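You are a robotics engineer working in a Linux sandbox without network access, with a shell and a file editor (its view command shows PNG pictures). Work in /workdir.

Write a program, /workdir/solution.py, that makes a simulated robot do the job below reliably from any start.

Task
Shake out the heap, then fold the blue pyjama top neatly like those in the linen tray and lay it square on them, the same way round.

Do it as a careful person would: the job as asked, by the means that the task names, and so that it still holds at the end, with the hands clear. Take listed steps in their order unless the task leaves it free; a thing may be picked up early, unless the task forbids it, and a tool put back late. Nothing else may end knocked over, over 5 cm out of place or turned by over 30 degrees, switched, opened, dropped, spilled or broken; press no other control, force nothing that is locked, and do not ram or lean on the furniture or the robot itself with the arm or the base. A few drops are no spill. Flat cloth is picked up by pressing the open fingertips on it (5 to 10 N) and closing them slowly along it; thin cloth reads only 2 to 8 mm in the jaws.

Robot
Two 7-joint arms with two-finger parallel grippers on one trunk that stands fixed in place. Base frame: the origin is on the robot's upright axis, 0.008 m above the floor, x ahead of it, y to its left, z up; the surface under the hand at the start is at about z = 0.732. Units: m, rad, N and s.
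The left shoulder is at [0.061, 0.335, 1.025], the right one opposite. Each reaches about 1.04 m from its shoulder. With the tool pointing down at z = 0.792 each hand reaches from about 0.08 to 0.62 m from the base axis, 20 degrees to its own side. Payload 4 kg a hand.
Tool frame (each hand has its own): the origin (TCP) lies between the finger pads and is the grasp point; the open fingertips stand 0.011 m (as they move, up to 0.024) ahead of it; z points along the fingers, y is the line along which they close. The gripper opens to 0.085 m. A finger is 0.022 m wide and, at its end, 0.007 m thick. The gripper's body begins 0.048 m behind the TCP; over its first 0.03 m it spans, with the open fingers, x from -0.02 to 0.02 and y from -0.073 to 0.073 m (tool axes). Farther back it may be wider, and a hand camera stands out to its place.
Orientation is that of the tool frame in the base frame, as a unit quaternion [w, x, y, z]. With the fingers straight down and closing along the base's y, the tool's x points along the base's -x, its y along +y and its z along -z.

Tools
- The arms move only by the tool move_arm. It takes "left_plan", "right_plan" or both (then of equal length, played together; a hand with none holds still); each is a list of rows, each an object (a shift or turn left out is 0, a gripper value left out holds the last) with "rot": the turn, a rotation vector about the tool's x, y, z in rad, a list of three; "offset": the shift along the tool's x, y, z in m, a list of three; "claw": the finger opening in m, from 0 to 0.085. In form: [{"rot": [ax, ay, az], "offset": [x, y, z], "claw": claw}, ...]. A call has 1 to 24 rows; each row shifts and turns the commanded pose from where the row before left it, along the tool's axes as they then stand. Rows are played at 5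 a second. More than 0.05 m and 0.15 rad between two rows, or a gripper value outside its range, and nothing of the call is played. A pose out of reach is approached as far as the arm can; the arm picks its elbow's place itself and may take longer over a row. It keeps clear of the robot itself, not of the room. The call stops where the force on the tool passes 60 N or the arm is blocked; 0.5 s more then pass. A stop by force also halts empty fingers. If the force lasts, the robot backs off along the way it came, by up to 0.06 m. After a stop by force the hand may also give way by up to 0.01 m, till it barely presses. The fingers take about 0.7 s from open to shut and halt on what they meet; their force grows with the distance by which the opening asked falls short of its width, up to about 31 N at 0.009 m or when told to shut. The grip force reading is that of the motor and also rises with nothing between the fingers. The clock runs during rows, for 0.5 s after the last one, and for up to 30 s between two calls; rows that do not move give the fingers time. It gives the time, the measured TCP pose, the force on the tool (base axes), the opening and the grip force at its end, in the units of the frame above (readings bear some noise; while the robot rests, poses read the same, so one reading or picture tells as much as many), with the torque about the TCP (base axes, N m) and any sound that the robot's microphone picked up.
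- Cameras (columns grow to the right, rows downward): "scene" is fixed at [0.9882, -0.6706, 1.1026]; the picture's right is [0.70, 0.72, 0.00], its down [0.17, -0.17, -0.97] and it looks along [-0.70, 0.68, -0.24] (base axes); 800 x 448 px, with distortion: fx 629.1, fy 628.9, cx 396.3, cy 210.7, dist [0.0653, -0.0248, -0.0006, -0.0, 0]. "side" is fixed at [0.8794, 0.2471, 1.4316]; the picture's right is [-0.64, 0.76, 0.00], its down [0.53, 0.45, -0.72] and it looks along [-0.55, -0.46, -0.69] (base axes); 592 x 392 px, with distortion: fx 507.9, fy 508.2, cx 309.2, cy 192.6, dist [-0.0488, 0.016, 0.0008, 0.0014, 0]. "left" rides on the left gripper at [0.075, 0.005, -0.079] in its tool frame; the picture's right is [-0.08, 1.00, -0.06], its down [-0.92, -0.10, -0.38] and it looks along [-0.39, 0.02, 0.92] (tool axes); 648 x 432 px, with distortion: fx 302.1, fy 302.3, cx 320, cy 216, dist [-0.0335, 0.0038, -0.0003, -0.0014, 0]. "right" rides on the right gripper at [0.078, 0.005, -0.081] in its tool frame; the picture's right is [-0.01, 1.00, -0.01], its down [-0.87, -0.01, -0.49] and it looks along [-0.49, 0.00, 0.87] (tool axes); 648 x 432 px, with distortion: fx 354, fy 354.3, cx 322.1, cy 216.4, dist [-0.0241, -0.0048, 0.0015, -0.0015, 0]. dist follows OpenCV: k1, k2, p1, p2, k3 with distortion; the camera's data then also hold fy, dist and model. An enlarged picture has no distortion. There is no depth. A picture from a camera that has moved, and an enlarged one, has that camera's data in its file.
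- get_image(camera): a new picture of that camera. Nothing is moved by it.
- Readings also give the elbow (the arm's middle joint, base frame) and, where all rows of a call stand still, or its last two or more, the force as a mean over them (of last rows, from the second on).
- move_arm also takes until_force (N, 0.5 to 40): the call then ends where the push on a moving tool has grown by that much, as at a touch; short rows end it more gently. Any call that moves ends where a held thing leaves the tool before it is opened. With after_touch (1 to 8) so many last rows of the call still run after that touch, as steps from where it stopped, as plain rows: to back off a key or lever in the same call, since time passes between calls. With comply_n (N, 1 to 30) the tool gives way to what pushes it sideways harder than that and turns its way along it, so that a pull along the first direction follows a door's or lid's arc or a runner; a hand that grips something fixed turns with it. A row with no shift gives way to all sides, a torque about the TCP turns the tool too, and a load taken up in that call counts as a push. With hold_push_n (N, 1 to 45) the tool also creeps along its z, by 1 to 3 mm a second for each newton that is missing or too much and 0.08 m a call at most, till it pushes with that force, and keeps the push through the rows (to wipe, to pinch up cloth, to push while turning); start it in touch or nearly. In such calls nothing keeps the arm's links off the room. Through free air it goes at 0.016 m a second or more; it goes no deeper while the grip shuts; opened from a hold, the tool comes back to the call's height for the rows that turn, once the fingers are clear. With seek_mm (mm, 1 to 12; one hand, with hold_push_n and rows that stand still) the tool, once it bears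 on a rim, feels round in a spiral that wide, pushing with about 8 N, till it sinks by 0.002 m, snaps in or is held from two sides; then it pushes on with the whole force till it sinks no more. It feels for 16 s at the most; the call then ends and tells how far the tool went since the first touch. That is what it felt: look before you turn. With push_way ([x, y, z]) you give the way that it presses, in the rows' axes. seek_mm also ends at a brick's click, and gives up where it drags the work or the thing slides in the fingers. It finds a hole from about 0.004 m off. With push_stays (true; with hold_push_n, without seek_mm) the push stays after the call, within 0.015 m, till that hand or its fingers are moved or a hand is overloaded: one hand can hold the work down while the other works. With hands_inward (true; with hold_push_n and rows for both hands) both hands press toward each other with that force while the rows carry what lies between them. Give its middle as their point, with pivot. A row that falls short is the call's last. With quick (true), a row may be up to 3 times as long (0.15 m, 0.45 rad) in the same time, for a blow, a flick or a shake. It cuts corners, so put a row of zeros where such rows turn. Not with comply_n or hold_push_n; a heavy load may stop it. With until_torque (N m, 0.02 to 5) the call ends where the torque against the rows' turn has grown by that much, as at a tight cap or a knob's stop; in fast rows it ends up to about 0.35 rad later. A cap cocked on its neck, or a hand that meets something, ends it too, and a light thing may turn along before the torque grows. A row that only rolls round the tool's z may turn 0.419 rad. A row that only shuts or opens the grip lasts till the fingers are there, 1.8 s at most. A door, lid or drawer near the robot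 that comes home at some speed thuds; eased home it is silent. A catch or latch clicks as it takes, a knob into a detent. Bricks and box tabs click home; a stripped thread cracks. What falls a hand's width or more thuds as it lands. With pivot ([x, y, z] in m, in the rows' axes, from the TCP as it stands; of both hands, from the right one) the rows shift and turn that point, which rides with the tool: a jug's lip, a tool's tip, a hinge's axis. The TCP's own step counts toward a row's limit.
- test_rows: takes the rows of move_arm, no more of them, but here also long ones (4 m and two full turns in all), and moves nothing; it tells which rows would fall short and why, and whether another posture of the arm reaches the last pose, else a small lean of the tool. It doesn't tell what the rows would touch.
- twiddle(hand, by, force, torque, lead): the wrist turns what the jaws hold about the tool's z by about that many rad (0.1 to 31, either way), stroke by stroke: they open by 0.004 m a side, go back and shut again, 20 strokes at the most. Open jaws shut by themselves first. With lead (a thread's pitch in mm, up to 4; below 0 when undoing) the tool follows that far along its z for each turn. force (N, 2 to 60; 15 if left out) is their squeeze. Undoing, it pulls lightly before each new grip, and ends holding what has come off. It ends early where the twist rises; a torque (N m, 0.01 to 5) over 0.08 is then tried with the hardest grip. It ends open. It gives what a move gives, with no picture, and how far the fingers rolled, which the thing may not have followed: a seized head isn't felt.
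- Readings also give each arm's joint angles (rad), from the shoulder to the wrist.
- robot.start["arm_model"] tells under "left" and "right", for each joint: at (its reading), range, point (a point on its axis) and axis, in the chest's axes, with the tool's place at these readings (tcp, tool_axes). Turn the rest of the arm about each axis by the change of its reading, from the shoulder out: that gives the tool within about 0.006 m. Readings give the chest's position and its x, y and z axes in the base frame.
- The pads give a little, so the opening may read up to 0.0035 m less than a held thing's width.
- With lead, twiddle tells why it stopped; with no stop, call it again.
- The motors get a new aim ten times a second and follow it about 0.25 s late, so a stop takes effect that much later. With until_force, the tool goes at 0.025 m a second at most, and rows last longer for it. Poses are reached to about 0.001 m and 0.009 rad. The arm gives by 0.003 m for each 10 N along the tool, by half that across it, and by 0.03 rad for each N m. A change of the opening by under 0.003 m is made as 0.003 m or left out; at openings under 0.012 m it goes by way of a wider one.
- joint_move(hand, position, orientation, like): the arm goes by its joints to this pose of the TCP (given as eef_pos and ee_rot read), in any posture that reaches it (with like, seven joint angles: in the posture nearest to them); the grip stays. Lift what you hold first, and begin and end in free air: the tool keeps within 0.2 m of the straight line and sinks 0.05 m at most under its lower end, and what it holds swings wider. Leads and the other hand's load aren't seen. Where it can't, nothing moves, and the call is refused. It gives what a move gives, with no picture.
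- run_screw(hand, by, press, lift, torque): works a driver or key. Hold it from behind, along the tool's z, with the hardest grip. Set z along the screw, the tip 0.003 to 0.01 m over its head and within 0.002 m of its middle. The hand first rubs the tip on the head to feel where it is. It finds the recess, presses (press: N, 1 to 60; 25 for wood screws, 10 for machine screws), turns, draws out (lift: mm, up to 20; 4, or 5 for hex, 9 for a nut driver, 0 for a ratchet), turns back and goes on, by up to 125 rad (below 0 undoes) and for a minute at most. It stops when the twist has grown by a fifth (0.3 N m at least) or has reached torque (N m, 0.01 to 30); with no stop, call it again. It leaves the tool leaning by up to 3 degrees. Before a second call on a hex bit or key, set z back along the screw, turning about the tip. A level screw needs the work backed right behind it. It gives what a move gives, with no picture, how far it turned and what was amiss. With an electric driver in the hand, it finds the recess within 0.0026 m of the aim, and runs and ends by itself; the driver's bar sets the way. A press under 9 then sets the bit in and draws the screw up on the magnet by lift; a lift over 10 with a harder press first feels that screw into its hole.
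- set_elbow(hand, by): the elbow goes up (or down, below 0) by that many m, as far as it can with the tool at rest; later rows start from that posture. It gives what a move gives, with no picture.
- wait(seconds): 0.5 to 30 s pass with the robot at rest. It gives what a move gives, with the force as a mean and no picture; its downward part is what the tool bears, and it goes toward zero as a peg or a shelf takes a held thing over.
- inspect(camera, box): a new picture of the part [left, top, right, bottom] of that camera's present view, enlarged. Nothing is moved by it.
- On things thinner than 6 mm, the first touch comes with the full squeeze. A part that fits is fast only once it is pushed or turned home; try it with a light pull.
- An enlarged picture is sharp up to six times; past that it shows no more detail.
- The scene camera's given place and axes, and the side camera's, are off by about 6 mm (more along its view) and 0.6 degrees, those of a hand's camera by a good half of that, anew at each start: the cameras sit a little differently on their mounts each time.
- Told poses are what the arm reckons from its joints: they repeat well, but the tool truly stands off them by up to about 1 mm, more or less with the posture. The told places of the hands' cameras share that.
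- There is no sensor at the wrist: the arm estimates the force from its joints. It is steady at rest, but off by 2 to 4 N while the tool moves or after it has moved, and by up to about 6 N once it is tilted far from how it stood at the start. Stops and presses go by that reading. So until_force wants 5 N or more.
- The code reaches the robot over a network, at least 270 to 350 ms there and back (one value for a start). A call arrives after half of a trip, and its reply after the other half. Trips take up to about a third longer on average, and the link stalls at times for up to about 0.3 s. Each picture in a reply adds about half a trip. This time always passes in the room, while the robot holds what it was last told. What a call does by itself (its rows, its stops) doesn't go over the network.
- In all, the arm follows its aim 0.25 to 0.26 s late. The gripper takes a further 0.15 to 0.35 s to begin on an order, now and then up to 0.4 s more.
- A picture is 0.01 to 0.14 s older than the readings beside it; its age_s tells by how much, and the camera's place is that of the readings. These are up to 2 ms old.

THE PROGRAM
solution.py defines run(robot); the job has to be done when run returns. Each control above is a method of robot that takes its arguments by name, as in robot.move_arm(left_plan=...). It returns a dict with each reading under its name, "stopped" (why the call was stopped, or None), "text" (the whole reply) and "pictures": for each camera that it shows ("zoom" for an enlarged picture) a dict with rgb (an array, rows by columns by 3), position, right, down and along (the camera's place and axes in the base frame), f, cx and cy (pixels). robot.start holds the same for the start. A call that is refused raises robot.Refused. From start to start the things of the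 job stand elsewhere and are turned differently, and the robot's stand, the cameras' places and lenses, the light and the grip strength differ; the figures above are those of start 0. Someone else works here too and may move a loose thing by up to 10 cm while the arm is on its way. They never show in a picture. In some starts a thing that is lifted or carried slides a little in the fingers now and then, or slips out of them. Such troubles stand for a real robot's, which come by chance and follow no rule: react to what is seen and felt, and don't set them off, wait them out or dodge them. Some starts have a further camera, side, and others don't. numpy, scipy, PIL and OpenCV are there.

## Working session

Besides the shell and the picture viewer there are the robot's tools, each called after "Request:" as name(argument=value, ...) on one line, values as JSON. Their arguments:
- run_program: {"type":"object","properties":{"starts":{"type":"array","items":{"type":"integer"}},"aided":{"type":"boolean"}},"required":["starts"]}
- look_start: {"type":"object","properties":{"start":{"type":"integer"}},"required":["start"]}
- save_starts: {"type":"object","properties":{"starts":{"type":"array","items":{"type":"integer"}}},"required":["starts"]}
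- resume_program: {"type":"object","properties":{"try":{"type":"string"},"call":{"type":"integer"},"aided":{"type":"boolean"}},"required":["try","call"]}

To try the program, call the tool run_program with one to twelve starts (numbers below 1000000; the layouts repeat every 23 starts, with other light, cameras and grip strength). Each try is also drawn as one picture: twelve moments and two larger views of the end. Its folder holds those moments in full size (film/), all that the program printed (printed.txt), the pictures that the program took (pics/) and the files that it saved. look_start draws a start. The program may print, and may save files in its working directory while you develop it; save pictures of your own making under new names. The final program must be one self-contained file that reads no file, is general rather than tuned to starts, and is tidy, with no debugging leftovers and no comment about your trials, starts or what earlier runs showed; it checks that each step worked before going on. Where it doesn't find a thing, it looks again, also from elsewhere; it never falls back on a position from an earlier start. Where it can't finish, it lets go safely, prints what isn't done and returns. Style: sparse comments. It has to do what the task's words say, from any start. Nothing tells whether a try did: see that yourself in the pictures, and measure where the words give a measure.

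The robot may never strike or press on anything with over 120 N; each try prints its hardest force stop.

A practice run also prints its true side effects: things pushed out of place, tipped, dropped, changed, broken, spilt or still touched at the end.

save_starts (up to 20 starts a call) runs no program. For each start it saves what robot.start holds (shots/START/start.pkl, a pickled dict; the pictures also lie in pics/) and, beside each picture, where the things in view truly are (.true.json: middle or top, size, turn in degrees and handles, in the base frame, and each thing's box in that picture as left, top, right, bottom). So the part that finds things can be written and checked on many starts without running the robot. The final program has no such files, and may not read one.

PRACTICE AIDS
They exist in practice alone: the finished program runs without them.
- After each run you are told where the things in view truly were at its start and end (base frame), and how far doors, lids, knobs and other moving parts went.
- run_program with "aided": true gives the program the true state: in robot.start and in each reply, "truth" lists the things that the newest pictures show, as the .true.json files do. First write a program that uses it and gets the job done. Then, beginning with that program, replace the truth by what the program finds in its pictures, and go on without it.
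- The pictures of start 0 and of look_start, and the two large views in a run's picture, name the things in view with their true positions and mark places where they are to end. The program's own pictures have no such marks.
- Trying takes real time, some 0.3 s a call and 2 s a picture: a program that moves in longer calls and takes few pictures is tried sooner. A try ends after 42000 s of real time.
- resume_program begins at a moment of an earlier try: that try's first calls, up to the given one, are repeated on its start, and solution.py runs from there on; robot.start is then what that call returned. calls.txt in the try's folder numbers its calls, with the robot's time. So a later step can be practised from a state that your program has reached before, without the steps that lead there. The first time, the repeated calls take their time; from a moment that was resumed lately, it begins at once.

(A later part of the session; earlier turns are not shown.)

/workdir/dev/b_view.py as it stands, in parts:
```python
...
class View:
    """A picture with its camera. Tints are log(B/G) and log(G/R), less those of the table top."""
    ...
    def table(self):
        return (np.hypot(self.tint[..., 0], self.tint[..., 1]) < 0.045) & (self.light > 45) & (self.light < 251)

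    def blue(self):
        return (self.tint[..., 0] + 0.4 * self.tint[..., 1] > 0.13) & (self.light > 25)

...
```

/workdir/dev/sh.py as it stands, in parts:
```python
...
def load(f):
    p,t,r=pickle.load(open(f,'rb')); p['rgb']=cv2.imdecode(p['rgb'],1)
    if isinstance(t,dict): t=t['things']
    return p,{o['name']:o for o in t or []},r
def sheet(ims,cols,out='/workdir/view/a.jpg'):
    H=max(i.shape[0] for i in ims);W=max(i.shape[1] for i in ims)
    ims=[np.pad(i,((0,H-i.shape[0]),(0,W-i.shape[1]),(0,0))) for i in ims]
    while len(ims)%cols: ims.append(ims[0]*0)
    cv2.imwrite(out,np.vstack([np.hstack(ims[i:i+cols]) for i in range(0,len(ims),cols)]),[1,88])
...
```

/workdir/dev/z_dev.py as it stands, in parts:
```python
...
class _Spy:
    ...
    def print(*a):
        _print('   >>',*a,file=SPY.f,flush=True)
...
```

```bash
cd /workdir/dev; cat c_room.py d_hands.py
```

```text
def meet(origins, rays):
    """The point nearest to several lines of sight."""
    across = [np.eye(3) - np.outer(unit(ray), unit(ray)) for ray in rays]
    return np.linalg.solve(sum(across), sum(a @ o for a, o in zip(across, origins)))


Pile = namedtuple("Pile", "frame size top")


class Room(Body):
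    """The table with its walls, the pile and the tub."""

    def __init__(self, robot):
        super().__init__(robot)
        self.z = TABLE_Z
        self.tints = {}
        self.mounts = {}
        for hand in HANDS:
            view = View(self.picture(hand))
            along = view.axes[2] @ self.rot(hand)
            self.mounts[hand] = ((view.origin - self.pos(hand)) @ self.rot(hand),
                                 np.degrees(np.arctan2(-along[0], along[2])))
        self.corner = self.depth = self.pile = self.tub = self.tub_home = self.tray_home = None

    def clearance(self, points):
        """How far points are from the side wall and, with less margin needed, from the parked tub."""
        gap = super().clearance(points) if self.corner is None else -self.corner.into(points)[..., 1]
        if self.tub:
            corner, size = self.tub
            aside = np.linalg.norm(np.maximum(np.abs(corner.into(points) - size / 2) - size / 2, 0), axis=-1)
            above = np.maximum(np.asarray(points)[..., 2] - self.z - TUB_HEIGHT, 0)
            gap = np.minimum(gap, np.hypot(aside, above) + 0.02)
        return gap

    def table_top(self, margin):
        """The table in the top-down grid, less a margin at its near edge."""
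        ahead, aside = np.moveaxis(self.corner.into(GRID), -1, 0)
        return (ahead > margin) & (ahead < self.depth - 0.015) & (aside < -0.012)

    def picture(self, camera):
        return self.robot.get_image(camera=camera)["pictures"][camera]

    def view(self, hand):
        picture = self.picture(hand)
        if hand not in self.tints:
            raw = View(picture)
            ahead = (np.abs(GRID - [0.8, -0.1]) < [0.33, 0.45]).all(axis=2) & (raw.from_above(raw.light, self.z) > 70)
            tints = raw.from_above(raw.tint, self.z)[ahead][::40]
            alike = spatial.distance.cdist(tints, tints) < 0.02
            self.tints[hand] = tints[alike[alike.sum(axis=1).argmax()]].mean(axis=0)
        return View(picture, self.tints[hand])

    def eye(self, hand, place, lean=0.0):
        """The pose that brings a hand's camera as near to a place as it gets, looking down and a little ahead."""
        offset, pitch = self.mounts[hand]
        rot = aim(0, pitch + lean)
        pos = np.asarray(place, float) - rot @ offset
        reach = pos - WRIST * rot[:, 2] - self.arms[hand].points[1]
        return To(pos - unit(reach) * max(np.linalg.norm(reach) - 0.71, 0), rot, OPEN)

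    def rest(self, hand):
        place = self.corner.out([0.1, -0.17]) if hand == "left" else [0.5, -0.38]
        return To(at(place, self.z + 0.5), aim(0, 30), OPEN)

    def view_from(self, hand, place, height, lean=0.0):
        self.withdraw({OTHER[hand]: self.rest(OTHER[hand]), hand: self.eye(hand, at(place, self.z + height), lean)})
        return self.view(hand)

    def survey(self):
        for hand, y in (("right", -0.25), ("left", 0.2)):
            self.unwind(hand, *self.eye(hand, [0.56, y, 1.45], 12)[:2])
        views = {hand: self.view(hand) for hand in HANDS}
        self.find_table(views)
        self.feel_table(views)
        self.find_table(views)
        return views

    def find_table(self, views):
        """The frame at the table's near corner by the side wall, and the table's depth."""
        top = np.any([view.from_above(view.table(), self.z) for view in views.values()], axis=0)
        points = GRID[largest(morph(top, cv2.MORPH_OPEN, 4))][::7]
        head = min(np.arange(-20, 20, 0.25), key=lambda h: np.ptp(np.percentile(points @ way(h), [1, 99])))
        frame, size = box_round(points, head)
        self.corner, self.depth = Frame(frame.out(size * [-0.5, 0.5]), head), size[0]

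    def feel(self, hand, place, guess):
        """The height at which shut fingertips touch a place, or None if it is not near the guess."""
        above = {hand: To(at(place, guess + 0.14), aim(-45, 0), 0.0), "step": 0.1}
        self.go(above, {hand: To(at(place, guess + TIP + 0.04))})
        touched = not self.go({hand: To(at(place, guess + TIP - 0.03)), "step": 0.003}, until_force=7)
        level = self.pos(hand)[2] - TIP
        self.go(above)
        return level if touched and abs(level - guess) < 0.028 else None

    def feel_table(self, views):
        for _ in range(3):
            room = depth_in(views["left"].from_above(views["left"].table(), self.z))
            spot = GRID.reshape(-1, 2)[np.argmax(np.minimum(room, 0.06) - 0.1 * np.linalg.norm(GRID - [0.52, 0.2], axis=2))]
            level = self.feel("left", spot, self.z)
            self.withdraw({"left": self.eye("left", [0.56, 0.2, 1.4], 12)})
            views["left"] = self.view("left")
            if level:
                self.z = level
                return
        raise Stuck("the table top was not felt")

    def pile_print(self, view):
        """Masks of the print on the pile and of the garment that bears it, or None."""
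        labels, count = ndimage.label(morph(view.yellow(), cv2.MORPH_OPEN, 1))
        sizes = np.bincount(labels.ravel())
        for label in sorted(range(1, count + 1), key=lambda n: -sizes[n])[:6]:
            mark = ndimage.binary_fill_holes(labels == label)
            ring = morph(mark, cv2.MORPH_DILATE, 7) & ~morph(mark, cv2.MORPH_DILATE, 3)
            tint = np.median(view.tint[ring], axis=0)
            place = self.corner.into(view.on_plane(middle(mark), UP * self.z)[0])
            if sizes[label] < 150 or view.blue()[ring].mean() > 0.3 or place[0] < 0 or np.linalg.norm(tint) < 0.1:
                continue
            along, across = view.tint @ unit(tint), view.tint @ unit([-tint[1], tint[0]])
            cloth = (along > 0.55 * np.linalg.norm(tint)) & (np.abs(across) < 0.4 * along) & (view.light > 60)
            cloth = ndimage.binary_fill_holes(cloth | morph(mark, cv2.MORPH_DILATE, 3))
            return mark, largest(morph(cloth, cv2.MORPH_OPEN, 2))
        return None

    def find_pile(self, views):
        """Look at the pile from two places; its frame heads toward the collar."""
        guess = None if self.pile is None else self.pile.frame.origin
        for view in views:
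            found = self.pile_print(view)
            if found:
                guess = view.on_plane(middle(found[1]), UP * (self.z + 0.04))[0, :2]
        search = [[0.55, -0.45], [0.75, -0.3], [0.55, -0.7], [0.55, -0.1]]
        for _ in range(5):
            if guess is None and search:
                view = self.view_from("right", search.pop(0), 0.58, 8)
                found = self.pile_print(view)
                guess = view.on_plane(middle(found[1]), UP * (self.z + 0.04))[0, :2] if found else None
            if guess is None:
                continue
            sights = []
            for aside in (-0.1, 0.1):
                view = self.view_from("right", guess + [-0.085, aside], 0.45)
                sights.append((view, self.pile_print(view)))
            guess = None
            if not all(found for _, found in sights):
                continue
            mark = meet([v.origin for v, _ in sights], [v.rays(middle(found[0]))[0] for v, found in sights])
            tops = [view.from_above(found[1], mark[2] - 0.005) for view, found in sights]
            top = tops[0] & tops[1]
            if top.sum() < 0.8 * (tops[0] | tops[1]).sum():
                guess = sights[1][0].on_plane(middle(sights[1][1][1]), UP * (self.z + 0.04))[0, :2]
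                continue
            points, inside = GRID[top], depth_in(top)
            centre, ring = points.mean(axis=0), outline(top)

            def lopsided(head):
                frame = Frame(centre, head)
                return np.abs(sample(inside, frame.out(frame.into(ring) * [1, -1]))).mean()

            head = min(heading(centre - mark[:2]) + np.arange(-30, 30, 0.5), key=lopsided)
            self.pile = Pile(*box_round(points, head), mark[2])
            return
        raise Stuck("the folded tops were not found")

    def tub_in(self, view):
        """The box round the largest pale thing on the table that is not the tray, or None."""
        pale = (view.tint[..., 1] < -0.05) & (view.light > 80) | (view.light > 251)
        mask = view.from_above(pale, self.z) & self.table_top(0.02)
        mask &= (np.abs(self.pile.frame.into(GRID)) > self.pile.size / 2 + 0.06).any(axis=2)
        mask = largest(morph(morph(mask, cv2.MORPH_CLOSE, 3), cv2.MORPH_OPEN, 10))
        if mask.sum() * CELL ** 2 < 0.03:
            return None
        ring = outline(mask)
        rim = view.on_plane(view.pixels(np.c_[ring, np.full(len(ring), self.z)]), UP * (self.z + TUB_HEIGHT))
        return tight_box(outline(filled(rim) & filled(ring)), self.corner.head, 45)

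    def find_tub(self):
        """Frame at the near right corner of the tub's rim and the rim's size, or None."""
        for eye in ([0.2, -0.2], [0.38, -0.2], [0.3, -0.45]):
            for _ in range(3):
                found = self.tub_in(self.view_from("left", self.corner.out(eye), 0.55, 8))
                if found is None:
                    break
                frame, size = found
                before, eye = eye, np.minimum(self.corner.into(frame.origin) + [-0.075, 0], [0.38, -0.15])
                if dist(eye, before) < 0.04:
                    print("tub", frame.origin, frame.head, size)  # DBG
                    return Frame(frame.out(-size / 2), frame.head), size
        return None

    def tub_grip(self, corner):
        return To(at(corner.out([0.062, 0.004]), self.z + TUB_HEIGHT - 0.011), aim(corner.head, 50))

    def slide_tub(self, tub, goal):
        """Take the tub by its side wall and slide it till its corner is seen at a goal."""
        for _ in range(4):
            if tub is None:
                break
            corner = tub[0]
            if dist(corner.origin, goal.origin) < 0.02 and abs(corner.head - goal.head) < 6:
                self.tub = tub
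                return
            start, end = self.tub_grip(corner), self.tub_grip(goal)
            self.go({"left": To(start.pos + 0.08 * UP, start.rot, 0.045), "step": 0.1})
            if self.go({"left": start, "step": 0.01}, until_force=8):
                self.go({"left": To(claw=0.012)}, {"left": To(claw=0.0)})
                if self.width("left") > HELD:
                    self.go({"left": To(end.pos + 0.002 * UP, end.rot), "step": 0.015}, until_force=20)
            self.go({"left": To(claw=0.04)}, {"left": To(self.pos("left") + at(-0.01 * self.corner.axes[0], 0.08))})
            tub = self.find_tub()
        raise Stuck("the tub is not where it should be")

    def park_tub(self):
        """Slide the tub to the back of the table, to make room for spreading the top."""
        self.tub, tub = None, self.find_tub()
        if tub is None:
            return
        corner, size = tub
        ahead, aside = self.corner.into(corner.origin)
        goal = corner
        for back in np.arange(ahead, self.depth - size[0] - 0.04, 0.01)[::-1]:
            place = Frame(self.corner.out([back, min(aside, -size[1] - 0.045)]), self.corner.head)
            end = self.tub_grip(place)
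            if self.strain({"left": self.tub_grip(corner)}, {"left": end}, {"left": To(end.pos + [0.012, 0, 0.08])}) < 0.7:
                goal = place
                break
        self.tub_home = self.tub_home or corner
        self.slide_tub(tub, goal)

    def return_tub(self):
        if self.tub_home:
            self.tub, tub = None, self.find_tub()
            self.slide_tub(tub, self.tub_home)

    def find_tray(self):
        """Frame and size of the tray under the pile."""
        pile = self.pile.frame
        view = self.view_from("right", pile.origin - [0.06, 0], 0.55)
        mask = view.from_above(~view.table(), self.z + 0.01) & self.table_top(0.008)
        mask &= (np.abs(pile.into(GRID)) < self.pile.size / 2 + 0.075).all(axis=2)
        mask = largest(morph(ndimage.binary_fill_holes(mask), cv2.MORPH_OPEN, 8))
        blue = ndimage.binary_fill_holes(morph(view.blue(), cv2.MORPH_OPEN, 3))
        mask &= ~view.from_above(morph(blue, cv2.MORPH_DILATE, 4), self.z + 0.01)
        return tight_box(GRID[morph(mask, cv2.MORPH_OPEN, 2)], pile.head)

    def push_tray(self, goal):
        """Push the tray sideways with two fingertips till it is seen at a goal; gives its frame."""
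        for _ in range(5):
            tray, size = self.find_tray()
            print("tray", tray.origin, tray.head, size, goal)  # DBG
            self.tray_home = self.tray_home or tray
            shift = goal - tray.origin
            if abs(tray.axes[1] @ shift) < 0.02:
                return tray
            shift = np.clip(tray.axes @ shift, *np.outer([-1, 1], [0.7, 1]) * abs(tray.axes[1] @ shift)) @ tray.axes
            normal = tray.axes[1] * np.sign(tray.axes[1] @ shift)
            touch = tray.origin - shift * size[1] / 2 / (normal @ shift) - 0.008 * normal
            lead = at(0.023 * unit(shift), 0)
            start = at(touch, self.z + 0.014) - lead
            self.go({"right": To(start + 0.13 * UP, aim(wrap(tray.head + 90, 180), 0), OPEN), "step": 0.14},
                    {"right": To(start + 0.05 * UP)})
            self.go({"right": To(start), "step": 0.01}, until_force=8)
            if dist(self.pos("right"), start) < 0.006:
                self.go({"right": To(start + lead + at(shift, 0)), "step": 0.015})
                self.pile = self.pile._replace(frame=Frame(tray.origin + shift, self.pile.frame.head))
            self.go(*({"right": To(self.pos("right") - lead + rise * UP)} for rise in (0.01, 0.13)))
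        raise Stuck("the tray is not where it should be")

    def return_tray(self):
        if self.tray_home:
            self.push_tray(self.tray_home.origin)
            self.tray_home = None


Hold = namedtuple("Hold", "tip rot")
Bar = namedtuple("Bar", "x y height head span roll", defaults=(0,))
SWINGS, TILTS = np.array(list(itertools.product(range(-180, 180, 15), range(0, 80, 5))), float).T


def hold_of(pose):
    return Hold(pose.pos + TIP * pose.rot[:, 2], pose.rot)


def yaw_of(rot):
    """How a hand would be turned about the vertical if it were set upright."""
    upright = turn(unit(np.cross(rot[:, 2], -UP)) * np.arccos(np.clip(-rot[2, 2], -1, 1))) @ rot
    return heading(upright[:, 0])


def aims(heads, tilts, yaws):
    """Many tool orientations: turned to a yaw, then tilted toward a heading."""
    return Rotation.from_euler("ZYZ", np.c_[heads, -tilts, yaws - heads], degrees=True).as_matrix() * [1, -1, -1]


class Hands(Room):
    """What the hands do with cloth."""

    def find_lane(self):
        """The free part of the table: a frame on the near edge, between the tray and the wall."""
        tray = self.pile.frame.out((self.pile.size / 2 + 0.045) * [[1, 1], [1, -1], [-1, 1], [-1, -1]])
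        aside = max(self.corner.into(tray)[:, 1].max() + 0.29, self.corner.into([0.6, 0.06])[1])
        self.lane = Frame(self.corner.out([0, min(aside, -0.35)]), self.corner.head)

    def silhouette(self, views, z):
        """Where the top and its print are, for all that the views can tell; None if it is not in them."""
        masks, marks, hidden = [], [], []
        for view in views:
            blue, warm = view.blue(), view.tint.sum(axis=2) < -0.3
            fingers = morph((view.light < 75) & ~blue & ~view.table(), cv2.MORPH_OPEN, 4)
            hidden.append(~view.from_above(~morph(fingers, cv2.MORPH_DILATE, 14) | blue, z))
            masks.append(view.from_above(blue, z))
            marks.append(view.from_above(warm, z))
        blue = np.any(masks, axis=0) & np.all(np.array(masks) | hidden, axis=0)
        blue = largest(morph(blue & self.table_top(-0.05), cv2.MORPH_OPEN, 2))
        mark = np.any(marks, axis=0) & ndimage.binary_fill_holes(morph(blue, cv2.MORPH_CLOSE, 25))
        mask = ndimage.binary_fill_holes(largest(blue | morph(mark, cv2.MORPH_DILATE, 2)))
        if mask.sum() * CELL ** 2 < 0.006:
            return None
        return Sight(mask, GRID[mark].mean(axis=0) if mark.sum() * CELL ** 2 > 0.002 else None)

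    def look(self):
        """The top as both hands' cameras see it from high above the lane."""
        for ahead, aside in ((0.08, 0), (0.08, -0.2), (0.2, 0)):
            self.withdraw({"left": self.eye("left", at(self.lane.out([ahead, aside + 0.13]), self.z + 0.68), 5),
                           "right": self.eye("right", at(self.lane.out([ahead, aside - 0.15]), self.z + 0.66), 5)})
            sight = self.silhouette([self.view(hand) for hand in HANDS], self.z + 0.006)
            if sight:
                return sight
        raise Stuck("the blue top was not found")

    def close_look(self, place, z):
        """The top, lying at a height, as the right hand's camera sees it from above a place."""
        return self.silhouette([self.view_from("right", place - [0.05, 0], 0.52)], z) or self.look()

    def now(self, hands=HANDS):
        return {hand: To(self.pos(hand), self.rot(hand)) for hand in hands}

    def hold(self, hand):
        return hold_of(self.now()[hand])

    def radial(self, hand, place):
        return heading(place[:2] - self.arms[hand].points[1, :2])

    def leans(self, hand, tip, rots, wishes):
        """The easiest of some orientations, with fingers near the wished ways: costs, orientations, arm points."""
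        shoulder, fingers, camera = self.arms[hand].points[1], rots[..., 2], rots[..., 0]
        wrist = tip - (WRIST + TIP) * fingers
        span = np.linalg.norm(wrist - shoulder, axis=1)[:, None]
        along = (wrist - shoulder) / span
        upward = (UP - along * along[:, 2:]) / np.sqrt(1 - along[:, 2:] ** 2)
        level = np.clip((UPPER_ARM ** 2 + span ** 2 - FOREARM ** 2) / (2 * UPPER_ARM * span), -1, 1)
        elbow = shoulder + UPPER_ARM * (level * along + np.sqrt(1 - level ** 2) * upward)
        spines = spine(elbow, wrist, tip - TIP * fingers, fingers, camera).swapaxes(0, 1)
        forearm, hinge = (wrist - elbow) / FOREARM, np.cross(upward, along)
        straight, bent, skewed = ((fingers * axis).sum(axis=1) for axis in (forearm, np.cross(hinge, forearm), hinge))
        wall = (self.clearance(spines) - GIRTH).min(axis=1)
        excess = [(span[:, 0] - 0.7) / 0.012, (0.3 - span[:, 0]) / 0.02, (-0.15 - straight) / 0.1,
                  (0.6 * np.abs(skewed) - bent) / 0.4, (0.06 - wall) / 0.03, (tip[2] + 0.06 - spines[:, -1, 2]) / 0.01]
        cost = (np.maximum(excess, 0) ** 2).sum(axis=0) + sum(((fingers - wish) ** 2).sum(axis=1) for wish in wishes)
        order = np.argsort(cost)[:130]
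        return cost[order], rots[order], spines[order]

    def poses(self, choices):
        """The easiest poses, clear of each other, for {hand: (tip, orientations, wishes)}."""
        costs, rots, spines = zip(*(self.leans(hand, *choice) for hand, choice in choices.items()))
        best = [0]
        if len(choices) == 2:
            gaps = spatial.distance.cdist(*(points.reshape(-1, 3) for points in spines))
            gaps = gaps.reshape(spines[0].shape[:2] + spines[1].shape[:2]) - np.add.outer(GIRTH, GIRTH)[:, None]
            total = np.add.outer(*costs) + (np.maximum(0.06 - gaps.min(axis=(1, 3)), 0) / 0.025) ** 2
            best = np.unravel_index(total.argmin(), total.shape)
        return {hand: To(choices[hand][0] - TIP * rot[i, :, 2], rot[i]) for hand, rot, i in zip(choices, rots, best)}

    def route(self, stops, tilt=None, step=0.048):
        """Legs through stops, each {hand: Hold}; the hands lean as they must, or toward a tilt if one is given."""
        legs = [self.now()]
        for holds in stops:
            choices = {}
            for hand, (tip, rot) in holds.items():
                radial, fingers = self.radial(hand, tip), rot[:, 2]
                rots = aims(np.r_[heading(fingers), radial + SWINGS], np.r_[np.degrees(np.arccos(min(-fingers[2], 1))), TILTS],
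                            radial + np.clip(wrap(yaw_of(rot) - radial), -150, 150))
                choices[hand] = tip, rots, [fingers] * 3 if tilt is None else [aim(radial, tilt)[:, 2], legs[-1][hand].rot[:, 2]]
            legs.append({**self.poses(choices), "step": step})
        return legs[1:]

    def carry(self, *legs, **options):
        """Play legs with cloth in the hands that they name."""
        done = self.go(*legs, **options)
        if any(self.width(hand) < HELD for hand in HANDS if hand in legs[0]):
            raise Stuck("the top slipped from the fingers")
        if not done and not options:
            raise Stuck("the arms were stopped")

    def approach(self, poses, gap):
        legs = {hand: self.rest(hand) for hand in HANDS}
        legs.update({hand: To(pose.pos + 0.02 * UP - 0.06 * pose.rot[:, 2], pose.rot, gap) for hand, pose in poses.items()})
        near = {hand: To(pose.pos + 0.015 * UP) for hand, pose in poses.items()}
        return {**legs, "step": 0.14}, {**near, "step": 0.025}, {**poses, "step": 0.008}

    def plan_pinch(self, places, orders=None, yaws=None, height=0.014):
        """The easiest way to bring level jaws to one or two places, with the cameras toward yaws if these are given."""
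        plans = []
        for order in orders or itertools.permutations(HANDS, len(places)):
            choices = {}
            for hand, place in sorted(zip(order, places)):
                radial = self.radial(hand, place)
                heads = [yaws[hand]] if yaws else radial + np.array(sorted(range(-90, 91, 15), key=abs))
                heads, tilts = np.array(list(itertools.product(heads, range(-23 if yaws else 2, 70, 5)))).T
                choices[hand] = at(place, self.z + height), aims(heads, tilts, heads), [aim(radial, 8)[:, 2]]
            poses = self.poses(choices)
            reach = sum(dist(pose.pos, self.arms[hand].points[1]) ** 2 for hand, pose in poses.items())
            strain = self.strain(*self.approach(poses, 0))
            if strain < 1:
                plans.append((max(strain, 0.5) + 2 * reach, poses))
        if not plans:
            raise Stuck(f"the way to the top is barred by {self.tightest}")
        return min(plans, key=lambda plan: plan[0])[1]

    def knead(self, hands, openings, force, drift=(0, 0)):
        """Move the fingers while their tips press down."""
        legs = [{hand: To(self.pos(hand) + (i + 1) / len(openings) * at(drift, 0), None, claw) for hand in hands}
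                for i, claw in enumerate(openings)]
        down = unit(sum(-self.rot(hand)[2] for hand in hands))
        self.go({**{hand: To() for hand in hands}, "rows": 4}, *legs, hold_push_n=force, push_way=down.tolist())

    def pinch(self, poses, gap=0.04, drift=(0, 0)):
        """Press the open fingertips on the cloth and close them along it."""
        if not self.go(*self.approach(poses, gap)):
            raise Stuck("the hands were stopped on their way to the top")
        self.knead(poses, np.linspace(gap, 0, round(gap / 0.015) + 1)[1:], 8, drift)
        if any(self.width(hand) < HELD for hand in poses):
            raise Stuck("the fingers caught no cloth")

    def let_go(self, hands):
        self.go({hand: To(claw=0.035) for hand in hands},
                {**{hand: To(self.pos(hand) - 0.04 * self.rot(hand)[:, 2] + 0.03 * UP) for hand in hands}, "step": 0.025})

    def stroke_off(self, bar, opening, length, rise=0.0):
        """Open the hands and back away, so that the inner fingers lay the crease down."""
        back = at(-length * way(bar.head), rise)
        self.go({hand: To(claw=opening) for hand in HANDS},
                {**{hand: To(self.pos(hand) + back) for hand in HANDS}, "step": 0.015},
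                {hand: To(self.pos(hand) + back + 0.06 * UP) for hand in HANDS})

    def shake(self, leg):
        """Legs that shake what hangs from the hands at the end of a leg."""
        swings = [at(-0.07 * self.lane.axes[0], -0.05), np.zeros(3)] * 2
        return [{**{hand: To(leg[hand].pos + swing) for hand in HANDS if hand in leg}, "step": 0.14}
                for swing in swings for _ in range(2)]

    def bar(self):
        """The line between the fingertips, facing so that the left hand is on its left."""
        left, right = (self.hold(hand).tip for hand in HANDS)
        return Bar(*((left + right) / 2 - self.z * UP), wrap(heading(left - right) - 90), dist(left, right))

    def sweep(self, bars, tilt=None, step=0.048):
        """Legs that take both hands from the first bar through the others; roll points the fingers the way it faces."""
        stops = []
        for a, b in zip(bars, bars[1:]):
            count = int(max(dist(a[:3], b[:3]) / 0.14, abs(a.head - b.head) / 31)) + 1
            for x, y, height, head, span, roll in np.linspace(a, b, count + 1)[1:]:
                line = at(way(head + 90), 0)
                twist = turn(-line * np.radians(roll)) @ turn(UP * np.radians(head - bars[0].head))
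                stops.append({hand: Hold([x, y, self.z + height] + SIDE[hand] * span / 2 * line, twist @ self.rot(hand))
                              for hand in HANDS})
        return self.route(stops, tilt, step)
```

```bash
cd /workdir/runs; for s in 0 1 2 3 4 5 6 7 9 11 13 14; do echo "== $s"; grep -E '>> (tray|Trying|untidy|edge|strip|Not)' 017_start$s/log.txt | cut -c1-190; done
```

```text
== 0
   >> edge [-0.001  0.006  0.003 -0.   ]
   >> edge [-0.002  0.003  0.005  0.002]
   >> tray [ 0.613 -0.362] -10.991285248913996 [0.304 0.264] [ 0.617 -0.237]
   >> tray [ 0.617 -0.239] -10.991285248913996 [0.304 0.264] [ 0.617 -0.237]
   >> strip [0.432 0.177] -3.0 0.9242149512277775 0.04299999999999993 0.041632944363855895
   >> untidy [ 0.147  0.287 -0.032  0.428  0.115  0.715  0.727 -0.022 -0.311  0.633  0.659  0.219]
   >> untidy [ 0.213  0.274  0.034  0.455  0.247  0.729  0.654 -0.033 -0.186  0.665  0.704  0.168]
   >> tray [ 0.617 -0.239] -10.831246010200703 [0.305 0.265] [ 0.613 -0.362]
   >> tray [ 0.613 -0.362] -10.331246010200703 [0.305 0.265] [ 0.613 -0.362]
== 1
   >> edge [ 0.001  0.004  0.006 -0.001]
   >> edge [-0.001  0.002  0.004  0.003]
   >> tray [ 0.595 -0.396] -23.456699115193153 [0.304 0.264] [ 0.599 -0.242]
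   >> tray [ 0.597 -0.243] -23.456699115193153 [0.304 0.264] [ 0.599 -0.242]
   >> strip [0.44  0.172] 0.0 0.900528541226214 0.04300000000000004 0.041472460125804855
   >> untidy [ 0.246  0.715  0.046  0.181  0.292  0.895  0.002 -0.128 -0.034  0.986  0.428  0.21 ]
   >> untidy [ 0.246  0.699  0.105  0.195  0.351  0.894  0.009 -0.122 -0.015  0.961  0.465  0.153]
   >> tray [ 0.598 -0.243] -23.880207915146894 [0.305 0.266] [ 0.595 -0.396]
   >> tray [ 0.594 -0.396] -23.380207915146894 [0.305 0.265] [ 0.595 -0.396]
== 2
   >> edge [ 0.     0.02   0.02  -0.007]
   >> Trying again: a side was not folded straight
   >> edge [ 0.014  0.003 -0.004 -0.001]
   >> edge [ 0.003  0.005 -0.01   0.001]
   >> tray [ 0.613 -0.456] -11.753543881649902 [0.301 0.262] [ 0.625 -0.262]
   >> tray [ 0.623 -0.255] -11.753543881649902 [0.301 0.262] [ 0.625 -0.262]
   >> strip [0.427 0.172] -1.25 0.9357772073577737 0.04289999999999994 0.03641984984150681
   >> untidy [ 0.277  0.96   0.207  0.252  0.484  1.213  0.191 -0.572 -0.442  1.062  0.459  0.252]
   >> untidy [ 0.263  1.025  0.083  0.243  0.345  1.268  0.136 -0.59  -0.689  1.159  0.49   0.09 ]
   >> tray [ 0.623 -0.255] -11.97373687782387 [0.302 0.263] [ 0.613 -0.456]
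   >> tray [ 0.613 -0.449] -11.97373687782387 [0.302 0.262] [ 0.613 -0.456]
== 3
   >> edge [0.002 0.004 0.005 0.001]
   >> edge [-0.001  0.003 -0.001  0.005]
   >> tray [ 0.632 -0.356] -5.992416046915046 [0.306 0.265] [ 0.637 -0.245]
   >> tray [ 0.639 -0.244] -6.492416046915046 [0.306 0.266] [ 0.637 -0.245]
   >> strip [0.444 0.162] 1.0 0.9588226464355323 0.04300000000000004 0.044971238872546615
   >> untidy [ 0.672  1.054  0.06   0.712  0.732  1.766 -0.392 -0.137  0.186  0.935  0.743  0.362]
   >> untidy [ 0.672  1.067  0.072  0.706  0.745  1.773 -0.454 -0.159  0.174  0.956  0.733  0.285]
   >> tray [ 0.639 -0.244] -7.0088033560619 [0.308 0.267] [ 0.632 -0.356]
   >> tray [ 0.63  -0.353] -7.5088033560619 [0.307 0.267] [ 0.632 -0.356]
== 4
   >> Trying again: the top slipped from the fingers
   >> edge [ 0.004  0.013  0.014 -0.009]
   >> Trying again: the top slipped from the fingers
   >> edge [0.007 0.005 0.004 0.002]
   >> edge [ 0.004  0.016 -0.01   0.007]
   >> Trying again: a side was not folded straight
   >> Not done: the top does not lie neatly folded on the pile
== 5
   >> edge [ 0.003  0.002  0.    -0.   ]
   >> edge [ 0.006  0.004 -0.003  0.002]
   >> tray [ 0.68  -0.432] 23.93873089684224 [0.297 0.257] [ 0.674 -0.259]
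   >> tray [ 0.655 -0.255] 23.93873089684224 [0.269 0.237] [ 0.674 -0.259]
   >> strip [0.438 0.168] 0.0 0.8851904600901686 0.04169999999999996 0.04281975315431186
   >> untidy [ 0.186 -0.413 -0.32   0.576 -0.134  0.164  0.343  0.385  0.818  0.246  0.884  0.147]
   >> untidy [ 0.186 -0.413 -0.217  0.576 -0.031  0.164  0.346  0.427  0.718  0.278  0.884  0.148]
   >> tray [ 0.673 -0.26 ] 23.61575449488843 [0.299 0.259] [ 0.68  -0.432]
   >> tray [ 0.681 -0.438] 24.11575449488843 [0.299 0.258] [ 0.68  -0.432]
   >> edge [0.001 0.004 0.003 0.002]
   >> edge [ 0.006  0.01  -0.005  0.004]
   >> tray [ 0.681 -0.439] 23.830761766708605 [0.296 0.257] [ 0.675 -0.259]
   >> tray [ 0.658 -0.256] 23.830761766708605 [0.271 0.237] [ 0.675 -0.259]
   >> strip [0.437 0.174] 0.0 0.8731064582619626 0.04189999999999994 0.043851097439314035
   >> untidy [ 0.282 -0.385 -0.26   0.157  0.022 -0.228  0.439  0.177  0.138  0.242  0.561  0.118]
   >> untidy [ 0.21  -0.385 -0.19   0.14   0.02  -0.245  0.49   0.16   0.128  0.223  0.486  0.146]
   >> Not done: the top does not lie neatly folded on the pile
   >> tray [ 0.673 -0.259] 23.294774700150437 [0.298 0.256] [ 0.681 -0.439]
   >> tray [ 0.684 -0.447] 23.794774700150437 [0.299 0.258] [ 0.681 -0.439]
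== 6
   >> edge [ 0.011  0.006 -0.     0.004]
   >> edge [ 0.005  0.008 -0.01   0.004]
   >> tray [ 0.664 -0.447] -4.048969827519697 [0.301 0.26 ] [ 0.664 -0.26 ]
   >> tray [ 0.664 -0.255] -4.048969827519697 [0.301 0.261] [ 0.664 -0.26 ]
   >> strip [0.435 0.18 ] 4.0 0.8838982678208592 0.042300000000000004 0.0346441007101943
   >> untidy [ 0.546  0.609 -0.178  0.013  0.368  0.621 -0.044 -0.122  0.128  0.579  0.149  0.174]
   >> untidy [ 0.492  0.602 -0.114  0.019  0.378  0.621 -0.034 -0.119  0.236  0.573  0.159  0.163]
   >> tray [ 0.664 -0.255] -4.3712935777089985 [0.302 0.262] [ 0.664 -0.447]
   >> tray [ 0.664 -0.442] -4.3712935777089985 [0.301 0.261] [ 0.664 -0.447]
== 7
   >> edge [ 0.001  0.005  0.007 -0.004]
   >> edge [-0.003  0.013  0.003  0.001]
   >> tray [ 0.644 -0.325] 10.158415035419758 [0.301 0.262] [ 0.631 -0.201]
   >> tray [ 0.632 -0.201] 9.158415035419758 [0.301 0.262] [ 0.631 -0.201]
   >> strip [0.438 0.164] 7.5 0.9096457264703219 0.042200000000000015 0.03822488515957956
   >> untidy [ 0.298  0.175 -0.06   0.301  0.237  0.476  0.392  0.326  0.178  0.392  0.589  0.392]
   >> untidy [ 0.235  0.159 -0.17   0.285  0.065  0.444  0.438  0.295  0.379  0.313  0.563  0.157]
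   >> tray [ 0.633 -0.201] 9.315575820726806 [0.302 0.263] [ 0.644 -0.325]
   >> tray [ 0.644 -0.324] 8.815575820726806 [0.303 0.263] [ 0.644 -0.325]
== 9
   >> edge [ 0.004  0.002 -0.003  0.001]
   >> edge [ 0.009  0.009 -0.017  0.001]
   >> Trying again: a side was not folded straight
   >> edge [0.005 0.003 0.002 0.002]
   >> edge [ 0.01   0.004 -0.007  0.002]
   >> tray [ 0.583 -0.491] 20.54882038373201 [0.305 0.265] [ 0.604 -0.262]
   >> tray [ 0.602 -0.257] 20.04882038373201 [0.305 0.265] [ 0.604 -0.262]
   >> strip [0.439 0.178] -1.5 0.9125402086531186 0.04279999999999995 0.04632701017079344
   >> untidy [ 0.343  0.131  0.005  0.185  0.348  0.316  0.265 -0.273 -0.467  0.631  0.417  0.225]
   >> untidy [ 0.3    0.117 -0.021  0.2    0.28   0.318  0.292 -0.274 -0.248  0.608  0.442  0.081]
   >> tray [ 0.602 -0.257] 19.987261109316414 [0.306 0.265] [ 0.583 -0.491]
   >> tray [ 0.585 -0.486] 19.487261109316414 [0.306 0.266] [ 0.583 -0.491]
== 11
   >> Trying again: the top slipped from the fingers
   >> edge [ 0.015  0.005 -0.004  0.001]
   >> edge [ 0.013  0.004 -0.022  0.002]
   >> Trying again: the fingers caught no cloth
   >> edge [ 0.011  0.003 -0.005 -0.001]
   >> edge [ 0.013  0.003 -0.015  0.003]
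   >> Trying again: a side was not folded straight
   >> Not done: the top does not lie neatly folded on the pile
== 13
   >> edge [ 0.013  0.002 -0.007  0.   ]
   >> edge [ 0.004  0.005 -0.015 -0.001]
   >> Trying again: a side was not folded straight
   >> edge [ 0.014  0.003 -0.003  0.001]
   >> edge [ 0.005  0.013 -0.012  0.004]
   >> tray [ 0.702 -0.362] -15.602306327977336 [0.303 0.264] [ 0.687 -0.21 ]
   >> tray [ 0.689 -0.206] -15.602306327977336 [0.303 0.264] [ 0.687 -0.21 ]
   >> strip [0.433 0.172] 2.25 0.9120978792630166 0.043300000000000005 0.04294649087567193
   >> untidy [ 0.234  0.124  0.088  0.185  0.322  0.31   0.258 -0.333 -0.562  0.477  0.381  0.201]
   >> untidy [ 0.234  0.123  0.052  0.187  0.286  0.31   0.189 -0.311 -0.76   0.394  0.318  0.103]
   >> tray [ 0.689 -0.206] -15.912076506621386 [0.305 0.266] [ 0.702 -0.362]
   >> tray [ 0.701 -0.357] -15.912076506621386 [0.305 0.266] [ 0.702 -0.362]
== 14
   >> Trying again: the top slipped from the fingers
   >> edge [ 0.007  0.003 -0.003 -0.002]
   >> edge [ 0.002  0.006 -0.006  0.002]
   >> tray [ 0.623 -0.381] -28.18405964629283 [0.308 0.268] [ 0.637 -0.228]
   >> tray [ 0.639 -0.232] -28.18405964629283 [0.308 0.268] [ 0.637 -0.228]
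   >> strip [0.446 0.176] -6.0 0.8746601250345867 0.04249999999999998 0.0496396039636855
   >> untidy [ 0.491  0.261  0.033  0.332  0.524  0.593  0.483 -0.082  0.145  0.472  0.68   0.177]
   >> untidy [ 0.42   0.262  0.07   0.332  0.49   0.594  0.527 -0.097  0.144  0.475  0.679  0.12 ]
   >> tray [ 0.639 -0.232] -28.35027004943411 [0.309 0.269] [ 0.623 -0.381]
   >> tray [ 0.624 -0.376] -28.35027004943411 [0.309 0.269] [ 0.623 -0.381]
```

```bash
cd /workdir/dev; cat acts.py; python3 acts.py ../runs/017_start*; cat meas.py pk.py chain.py
```

```text
from ortho import *
for run in sys.argv[1:]:
    if not os.path.exists(run+'/room.pkl'): continue
    room,lane,L=looks(run); T={int(m.group(1)):l for l in open(run+'/log.txt') for m in [re.match(r'#(\d+) ',l)] if m}
    num=lambda f:int(f.split('shot_')[1][:3]); out=[]
    P=lambda l:[np.array(x.split(),float) for x in re.findall(r'[LR] \[([^\]]*)\]',l)]
    for (a,_),(b,_) in zip(L,L[1:]):
        ls=[T[n] for n in range(num(a),num(b))]; o=load(a)[1].get('blue pyjama top'); o2=load(b)[1].get('blue pyjama top')
        k=[l for l in ls if 'hold_push' in l]
        if not k or not o or not o2: out.append('?'); continue
        pts=np.array(o['own_corners']+[o['neck']])[:,:2]
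        def name(p):
            d=np.linalg.norm(pts-p[:2],axis=1); return 'hHCcn'[d.argmin()] if d.min()<.055 else '-'
        s=''.join(name(p) for p in P(k[0])); u=[l for l in ls if 'until_force=5' in l]
        if u: s+='%.0f'%(100*dist(*P(u[0])))
        elif len(s)==2: s='['+s+']'
        out.append(s+'>%.0f'%(100*o2['lies_open']))
    print(run.split('/')[-1],*out)
017_start0 H>33 c-42>56 cC47>67 [hH]>86 [c-]>86 [--]>65 [--]>48
017_start1 n>32 nH40>38 CH41>60 c>36 Cc46>66 [Hh]>90 [hH]>92 [--]>66 [--]>46
017_start11 c>33 [Hc]>27 Hc45>67 C>32 Ch44>53 Cc47>67 [Hh]>89 [hH]>88 [c-]>87 [--]>67 [-n]>40 [-n]>52 [hH]>53 h>33 hn42>41 c>37 cC44>68 [hH]>83 [--]>79 [hH]>85 [--]>67 [H-]>43 [--]>52
017_start13 c>45 [hC]>47 cC46>71 [hH]>86 [--]>85 [--]>69 [--]>45 [--]>56 [hH]>85 [--]>84 [--]>68 [-n]>45
017_start14 ->22 ->37 c-41>67 cC45>66 [hH]>85 [--]>87 [--]>66 [--]>45
017_start2 C>38 Ch39>36 H>34 Hc41>61 Cc47>63 [Hh]>90 [hH]>92 [--]>67 [--]>75 [hH]>81 [--]>85 [--]>68 [-c]>48
017_start3 c>36 Cc46>68 [Hh]>90 [hH]>91 [--]>66 [--]>46
017_start4 c>36 Cc47>61 [Hh]>41 -c40>48 [Hh]>86 [hH]>89 [--]>68 [--]>68 [hH]>34 c>37 cC44>57 [hH]>88 [--]>66 [--]>47 [--]>69
017_start5 C>34 cC47>68 [hH]>85 [c-]>66 [--]>45 [--]>27 c>30 h-46>53 HC36>90 [hH]>90 [-C]>85 [--]>64 [--]>46
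017_start6 n>37 hC44>59 cC48>65 [hH]>83 [--]>85 [--]>66 [--]>48
017_start7 c>39 cH47>57 cC47>68 [hH]>87 [--]>83 [n-]>62 [--]>45
017_start9 C>30 cC45>71 [hH]>83 [c-]>87 [--]>65 [--]>46 [--]>55 [hH]>85 [--]>86 [--]>65 [-c]>47
import sys
sys.path.insert(0,'/workdir/dev')
from ortho import *
np.set_printoptions(precision=0,suppress=True,linewidth=200)
def meas(f,run):
    p,t,r=load(f); room=pickle.load(open(run+'/room.pkl','rb'))
    o=t['blue pyjama top']; gs=[v for k,v in t.items() if k.startswith('folded')]
    if not gs: return None
    gr=max(gs,key=lambda v:v['centre'][2]); fr=Frame(gr['centre'],gr['yaw']+90); top=gr['foot_top_z'][1]; W,L=gr['size'][:2]
    V=View(p,room['tints']['right']); z=top+0.012
    a=np.arange(.15,-.15,-.001); U,Wd=np.meshgrid(a,a,indexing='ij'); P=fr.out(np.stack([U,Wd],-1))
    px=V.pixels(np.dstack([P,np.full(U.shape,z)])).astype(np.float32)
    im=cv2.remap(p['rgb'][:,:,::-1].copy(),px,None,cv2.INTER_CUBIC)
    m=ndimage.binary_fill_holes(largest(cv2.remap((V.blue()|morph(V.yellow(),cv2.MORPH_DILATE,2)).astype(np.float32),px,None,cv2.INTER_LINEAR)>.5))
    if m.sum()<1000: return None
    pts=np.c_[U[m],Wd[m]]; box,size=tight_box(pts,0)
    ws=[m[abs(a-u)<.01].any(0).sum() for u in(-.08,-.03,.02,.07)]
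    e=np.array([pts[:,0].max()-L/2,-pts[:,0].min()-L/2,pts[:,1].max()-W/2,-pts[:,1].min()-W/2])*1000
    print('%-10s'%f.split('start')[-1].replace('/shot','')[:-10],gr['name'][7:10],'dsize',(size-[L,W])*1000,'turn %.0f'%box.head,'fill %.2f'%(m.sum()*1e-6/size.prod()),'far,near,l,r',e,'w',*ws,'neck',fr.into(o['neck'])*1000,'hem',*(fr.into(np.array(o['own_corners'][:2]))*1000),'thick %.0f'%((o['top_z']-top)*1000),o['lies_open'])
    cv2.rectangle(im,(int(150-W*500),int(150-L*500)),(int(150+W*500),int(150+L*500)),(0,0,255),1)
    for c,col in zip(o['own_corners'],[(0,0,255),(0,128,255),(0,160,0),(0,255,0)]):
        q=150-fr.into(np.array(c))*1000; cv2.circle(im,(int(q[1]),int(q[0])),2,col,-1)
    cv2.putText(im,f.split('start')[-1].replace('/shot','')[:-10],(3,14),0,.5,(0,0,255),1)
    return im
if __name__=='__main__':
    ims=[]
    for run in sys.argv[1:]:
        f=run if run.endswith('pkl') else sorted(glob.glob(run+'/shot_*_right.pkl'))[-1]
        im=meas(f,os.path.dirname(f))
        if im is not None: ims.append(im)
    sheet(ims,min(5,len(ims)))
"""shots of the untidiness looks: pk.py first|last|all runs"""
import re,sys
for run in sys.argv[2:]:
    L=open(run+'/log.txt').read().split('\n')
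    ix=[i for i,l in enumerate(L) if '>> untidy' in l]
    for i in {'first':ix[:1],'last':ix[-1:],'all':ix}[sys.argv[1]]:
        print(run+'/shot_%03d_right.pkl'%int(re.match(r'#(\d+)',L[i-1]).group(1)))
from ortho import *
from meas import meas
ims=[]
for s in sys.argv[1:]:
    run='../runs/'+s
    room,lane,L=looks(run)
    T=open(run+'/log.txt').read().split('\n')
    def before(key): return [int(re.match(r'#(\d+)',T[i-1]).group(1)) for i,l in enumerate(T) if '>> '+key in l and T[i-1][0]=='#']
    for n in before('strip'):
        u=[k for k in before('untidy') if k>n]
        if not u: continue
        prev=[a for a,b in L if int(a.split('shot_')[1][:3])<n][-3:-1]
        row=[ortho(prev[0],room,lane,0.0015,(0,0.51),(-0.27,0.27)),ortho(prev[1],room,lane,0.0015,(0,0.51),(-0.26,0.13)),ortho(run+'/shot_%03d_right.pkl'%n,room,lane,0.0015,(0,0.51),(-0.13,0.13))]
        m=cv2.resize(meas(run+'/shot_%03d_right.pkl'%u[0],run),None,fx=2/3,fy=2/3,interpolation=cv2.INTER_AREA)
        row.append(np.pad(m[:,15:-15],((0,len(row[0])-len(m)),(0,0),(0,0))))
        ims.append(np.hstack(row))
sheet(ims,2)
```

```bash
cd /workdir/runs/017_start5; grep -B1 '>> tray' log.txt | cut -c1-120; cd /workdir/dev; cat sh.py; cat t18.py; cat ortho.py
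```

```text
#93 [2129s] t=None get_image camera=right
   >> tray [ 0.68  -0.432] 23.93873089684224 [0.297 0.257] [ 0.674 -0.259]
--
#99 [2145s] t=None get_image camera=right
   >> tray [ 0.655 -0.255] 23.93873089684224 [0.269 0.237] [ 0.674 -0.259]
--
#137 [2866s] t=None get_image camera=right
   >> tray [ 0.673 -0.26 ] 23.61575449488843 [0.299 0.259] [ 0.68  -0.432]
--
#143 [2891s] t=None get_image camera=right
   >> tray [ 0.681 -0.438] 24.11575449488843 [0.299 0.258] [ 0.68  -0.432]
--
#217 [4415s] t=None get_image camera=right
   >> tray [ 0.681 -0.439] 23.830761766708605 [0.296 0.257] [ 0.675 -0.259]
--
#223 [4426s] t=None get_image camera=right
   >> tray [ 0.658 -0.256] 23.830761766708605 [0.271 0.237] [ 0.675 -0.259]
--
#261 [4796s] t=None get_image camera=right
   >> tray [ 0.673 -0.259] 23.294774700150437 [0.298 0.256] [ 0.681 -0.439]
--
#267 [4815s] t=None get_image camera=right
   >> tray [ 0.684 -0.447] 23.794774700150437 [0.299 0.258] [ 0.681 -0.439]
import sys,glob,pickle,cv2,numpy as np,os
def load(f):
    p,t,r=pickle.load(open(f,'rb')); p['rgb']=cv2.imdecode(p['rgb'],1)
    if isinstance(t,dict): t=t['things']
    return p,{o['name']:o for o in t or []},r
def sheet(ims,cols,out='/workdir/view/a.jpg'):
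    H=max(i.shape[0] for i in ims);W=max(i.shape[1] for i in ims)
    ims=[np.pad(i,((0,H-i.shape[0]),(0,W-i.shape[1]),(0,0))) for i in ims]
    while len(ims)%cols: ims.append(ims[0]*0)
    cv2.imwrite(out,np.vstack([np.hstack(ims[i:i+cols]) for i in range(0,len(ims),cols)]),[1,88])
if __name__=='__main__':
    cols=int(sys.argv[1]);w=int(sys.argv[2]);ims=[]
    for f in sys.argv[3:]:
        im=load(f)[0]['rgb'][:,:,::-1] if f.endswith('pkl') else cv2.imread(f)
        im=cv2.resize(im,(w,w*im.shape[0]//im.shape[1]),interpolation=cv2.INTER_AREA)
        cv2.putText(im,f.split('start')[-1].replace('shot_','')[:-4],(3,14),0,.5,(0,0,255),1)
        ims.append(im)
    sheet(ims,cols)
"""collar, tub and tray measures on stored shots"""
from data import *
exec(open('e_job.py').read(),ns); ns['PEEK']=lambda:0
np.set_printoptions(precision=3,suppress=True,linewidth=200)
for run in sys.argv[2:]:
    room=pickle.load(open(run+'/room.pkl','rb'))
    b=ns['Job'].__new__(ns['Job']); b.z=room['z']; b.depth=room['depth']; b.corner=Frame(*room['corner']); b.lane=Frame(*room['lane']); p=room['pile']; P=b.pile=Pile(Frame(p[0],p[1]),p[2],room['z']+.043)
    T=open(run+'/log.txt').read().split('\n')
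    def before(key): return [(int(re.match(r'#(\d+)',T[i-1]).group(1)),l) for i,l in enumerate(T) if '>> '+key in l and T[i-1][0]=='#']
    def V(n,h):
        p,t,r=load(run+'/shot_%03d_%s.pkl'%(n,h)); return View(p,room['tints'][h]),t
    out=[]
    if 'c' in sys.argv[1]:
        for n,l in before('untidy'):
            v,t=V(n,'right'); s=b.silhouette([v],b.pile.top+.012)
            out.append('collar %.0f true %.0f'%(collar_middle(s.mask,P.frame)*1000,P.frame.into(t['blue pyjama top']['neck'])[1]*1000))
    if 'b' in sys.argv[1]:
        for n,l in before('tub')[:2]:
            v,t=V(n,'left'); f,s=b.tub_in(v); out.append(f"tub {f.origin} {f.head} {s}")
    if 't' in sys.argv[1]:
        for n,l in before('tray')[-3:]:
            v,t=V(n,'right'); o=t.get('linen tray') or [o for k,o in t.items() if 'folded' in k][0]
            b.pile=P._replace(frame=Frame(o['centre'],P.frame.head)); b.view_from=lambda *a:v; f,s=b.find_tray()
            out.append(f"tray {f.origin-o['centre'][:2]} {f.head-o['yaw']-90:.0f} {s}")
    print(run[-7:],*out,sep=' | ')
import sys,glob,pickle,re,os
sys.path.insert(0,'/workdir/dev')
from sh import *
ns={}
exec(''.join(open('/workdir/dev/'+f).read() for f in('a_motion.py','b_view.py')),ns)
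globals().update({k:v for k,v in ns.items() if not k.startswith('__')})
def looks(run):
    fs=sorted(glob.glob(run+'/shot_*.pkl')); room=pickle.load(open(run+'/room.pkl','rb')); lane=Frame(*room['lane']); out=[]
    for a,b in zip(fs,fs[1:]):
        if a.endswith('left.pkl') and b.endswith('right.pkl'):
            p=pickle.load(open(a,'rb'))[0]
            if any(abs(p['position'][2]-room['z']-h)<0.005 and abs(lane.into(p['position'])[0]-u)<0.005 for h,u in((.63,.12),(.68,.08))): out.append((a,b))
    return room,lane,out
def ortho(f,room,lane,res=0.0025,u=(-0.1,0.62),v=(-0.42,0.38),mark=True):
    p,t,r=load(f); V=View(p)
    U,W=np.meshgrid(np.arange(u[1],u[0],-res),np.arange(v[1],v[0],-res),indexing='ij')
    P=lane.out(np.stack([U,W],-1)); px=V.pixels(np.dstack([P,np.full(U.shape,room['z']+0.01)])).astype(np.float32)
    im=cv2.remap(p['rgb'][:,:,::-1].copy(),px,None,cv2.INTER_LINEAR)
    o=t.get('blue pyjama top')
    if o and mark:
        def pt(c):
            a=lane.into(np.array(c)); return int((v[1]-a[1])/res),int((u[1]-a[0])/res)
        for c,col in zip(o['own_corners'],[(0,0,255),(0,128,255),(0,160,0),(0,255,0)]): cv2.circle(im,pt(c),3,col,-1)
        cv2.circle(im,pt(o['neck']),3,(255,0,255),-1)
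        cv2.putText(im,'%s %s'%(f.split('start')[-1].replace('/shot_',' ')[:-9],o['lies_open']),(3,14),0,.45,(0,0,255),1)
    return im
KW=eval(os.environ.get("KW","dict(res=0.003,u=(-0.03,0.55),v=(-0.32,0.32))"))
if __name__=='__main__':
    ims=[]; n=int(sys.argv[1])
    for run in sys.argv[2:]:
        room,lane,L=looks(run)
        row=[ortho(a,room,lane,**KW) for a,b in L[-n:]]
        ims+=row+[row[0]*0]*(n-len(row))
    sheet(ims,n if n>3 else 2*n)
```

```bash
cd /workdir/dev; cat > t19.py <<'E'
from ortho import *
run='../runs/017_start5'; room=pickle.load(open(run+'/room.pkl','rb')); ims=[]
print(room['tints'])
for n in (93,99,137):
    p,t,r=load(run+'/shot_%03d_right.pkl'%n); v=View(p,room['tints']['right'])
    im=p['rgb'][:,:,::-1].copy(); o=im.copy(); o[v.table()]=(0,200,0); o[v.blue()]=(255,0,0)
    ims+=[im,o]
sheet([cv2.resize(i,None,fx=.8,fy=.8) for i in ims],2)
E
python3 t19.py
```

```text
{'left': array([ 0.01197749, -0.02805617], dtype=float32), 'right': array([-0.05624794,  0.01806908], dtype=float32)}
```

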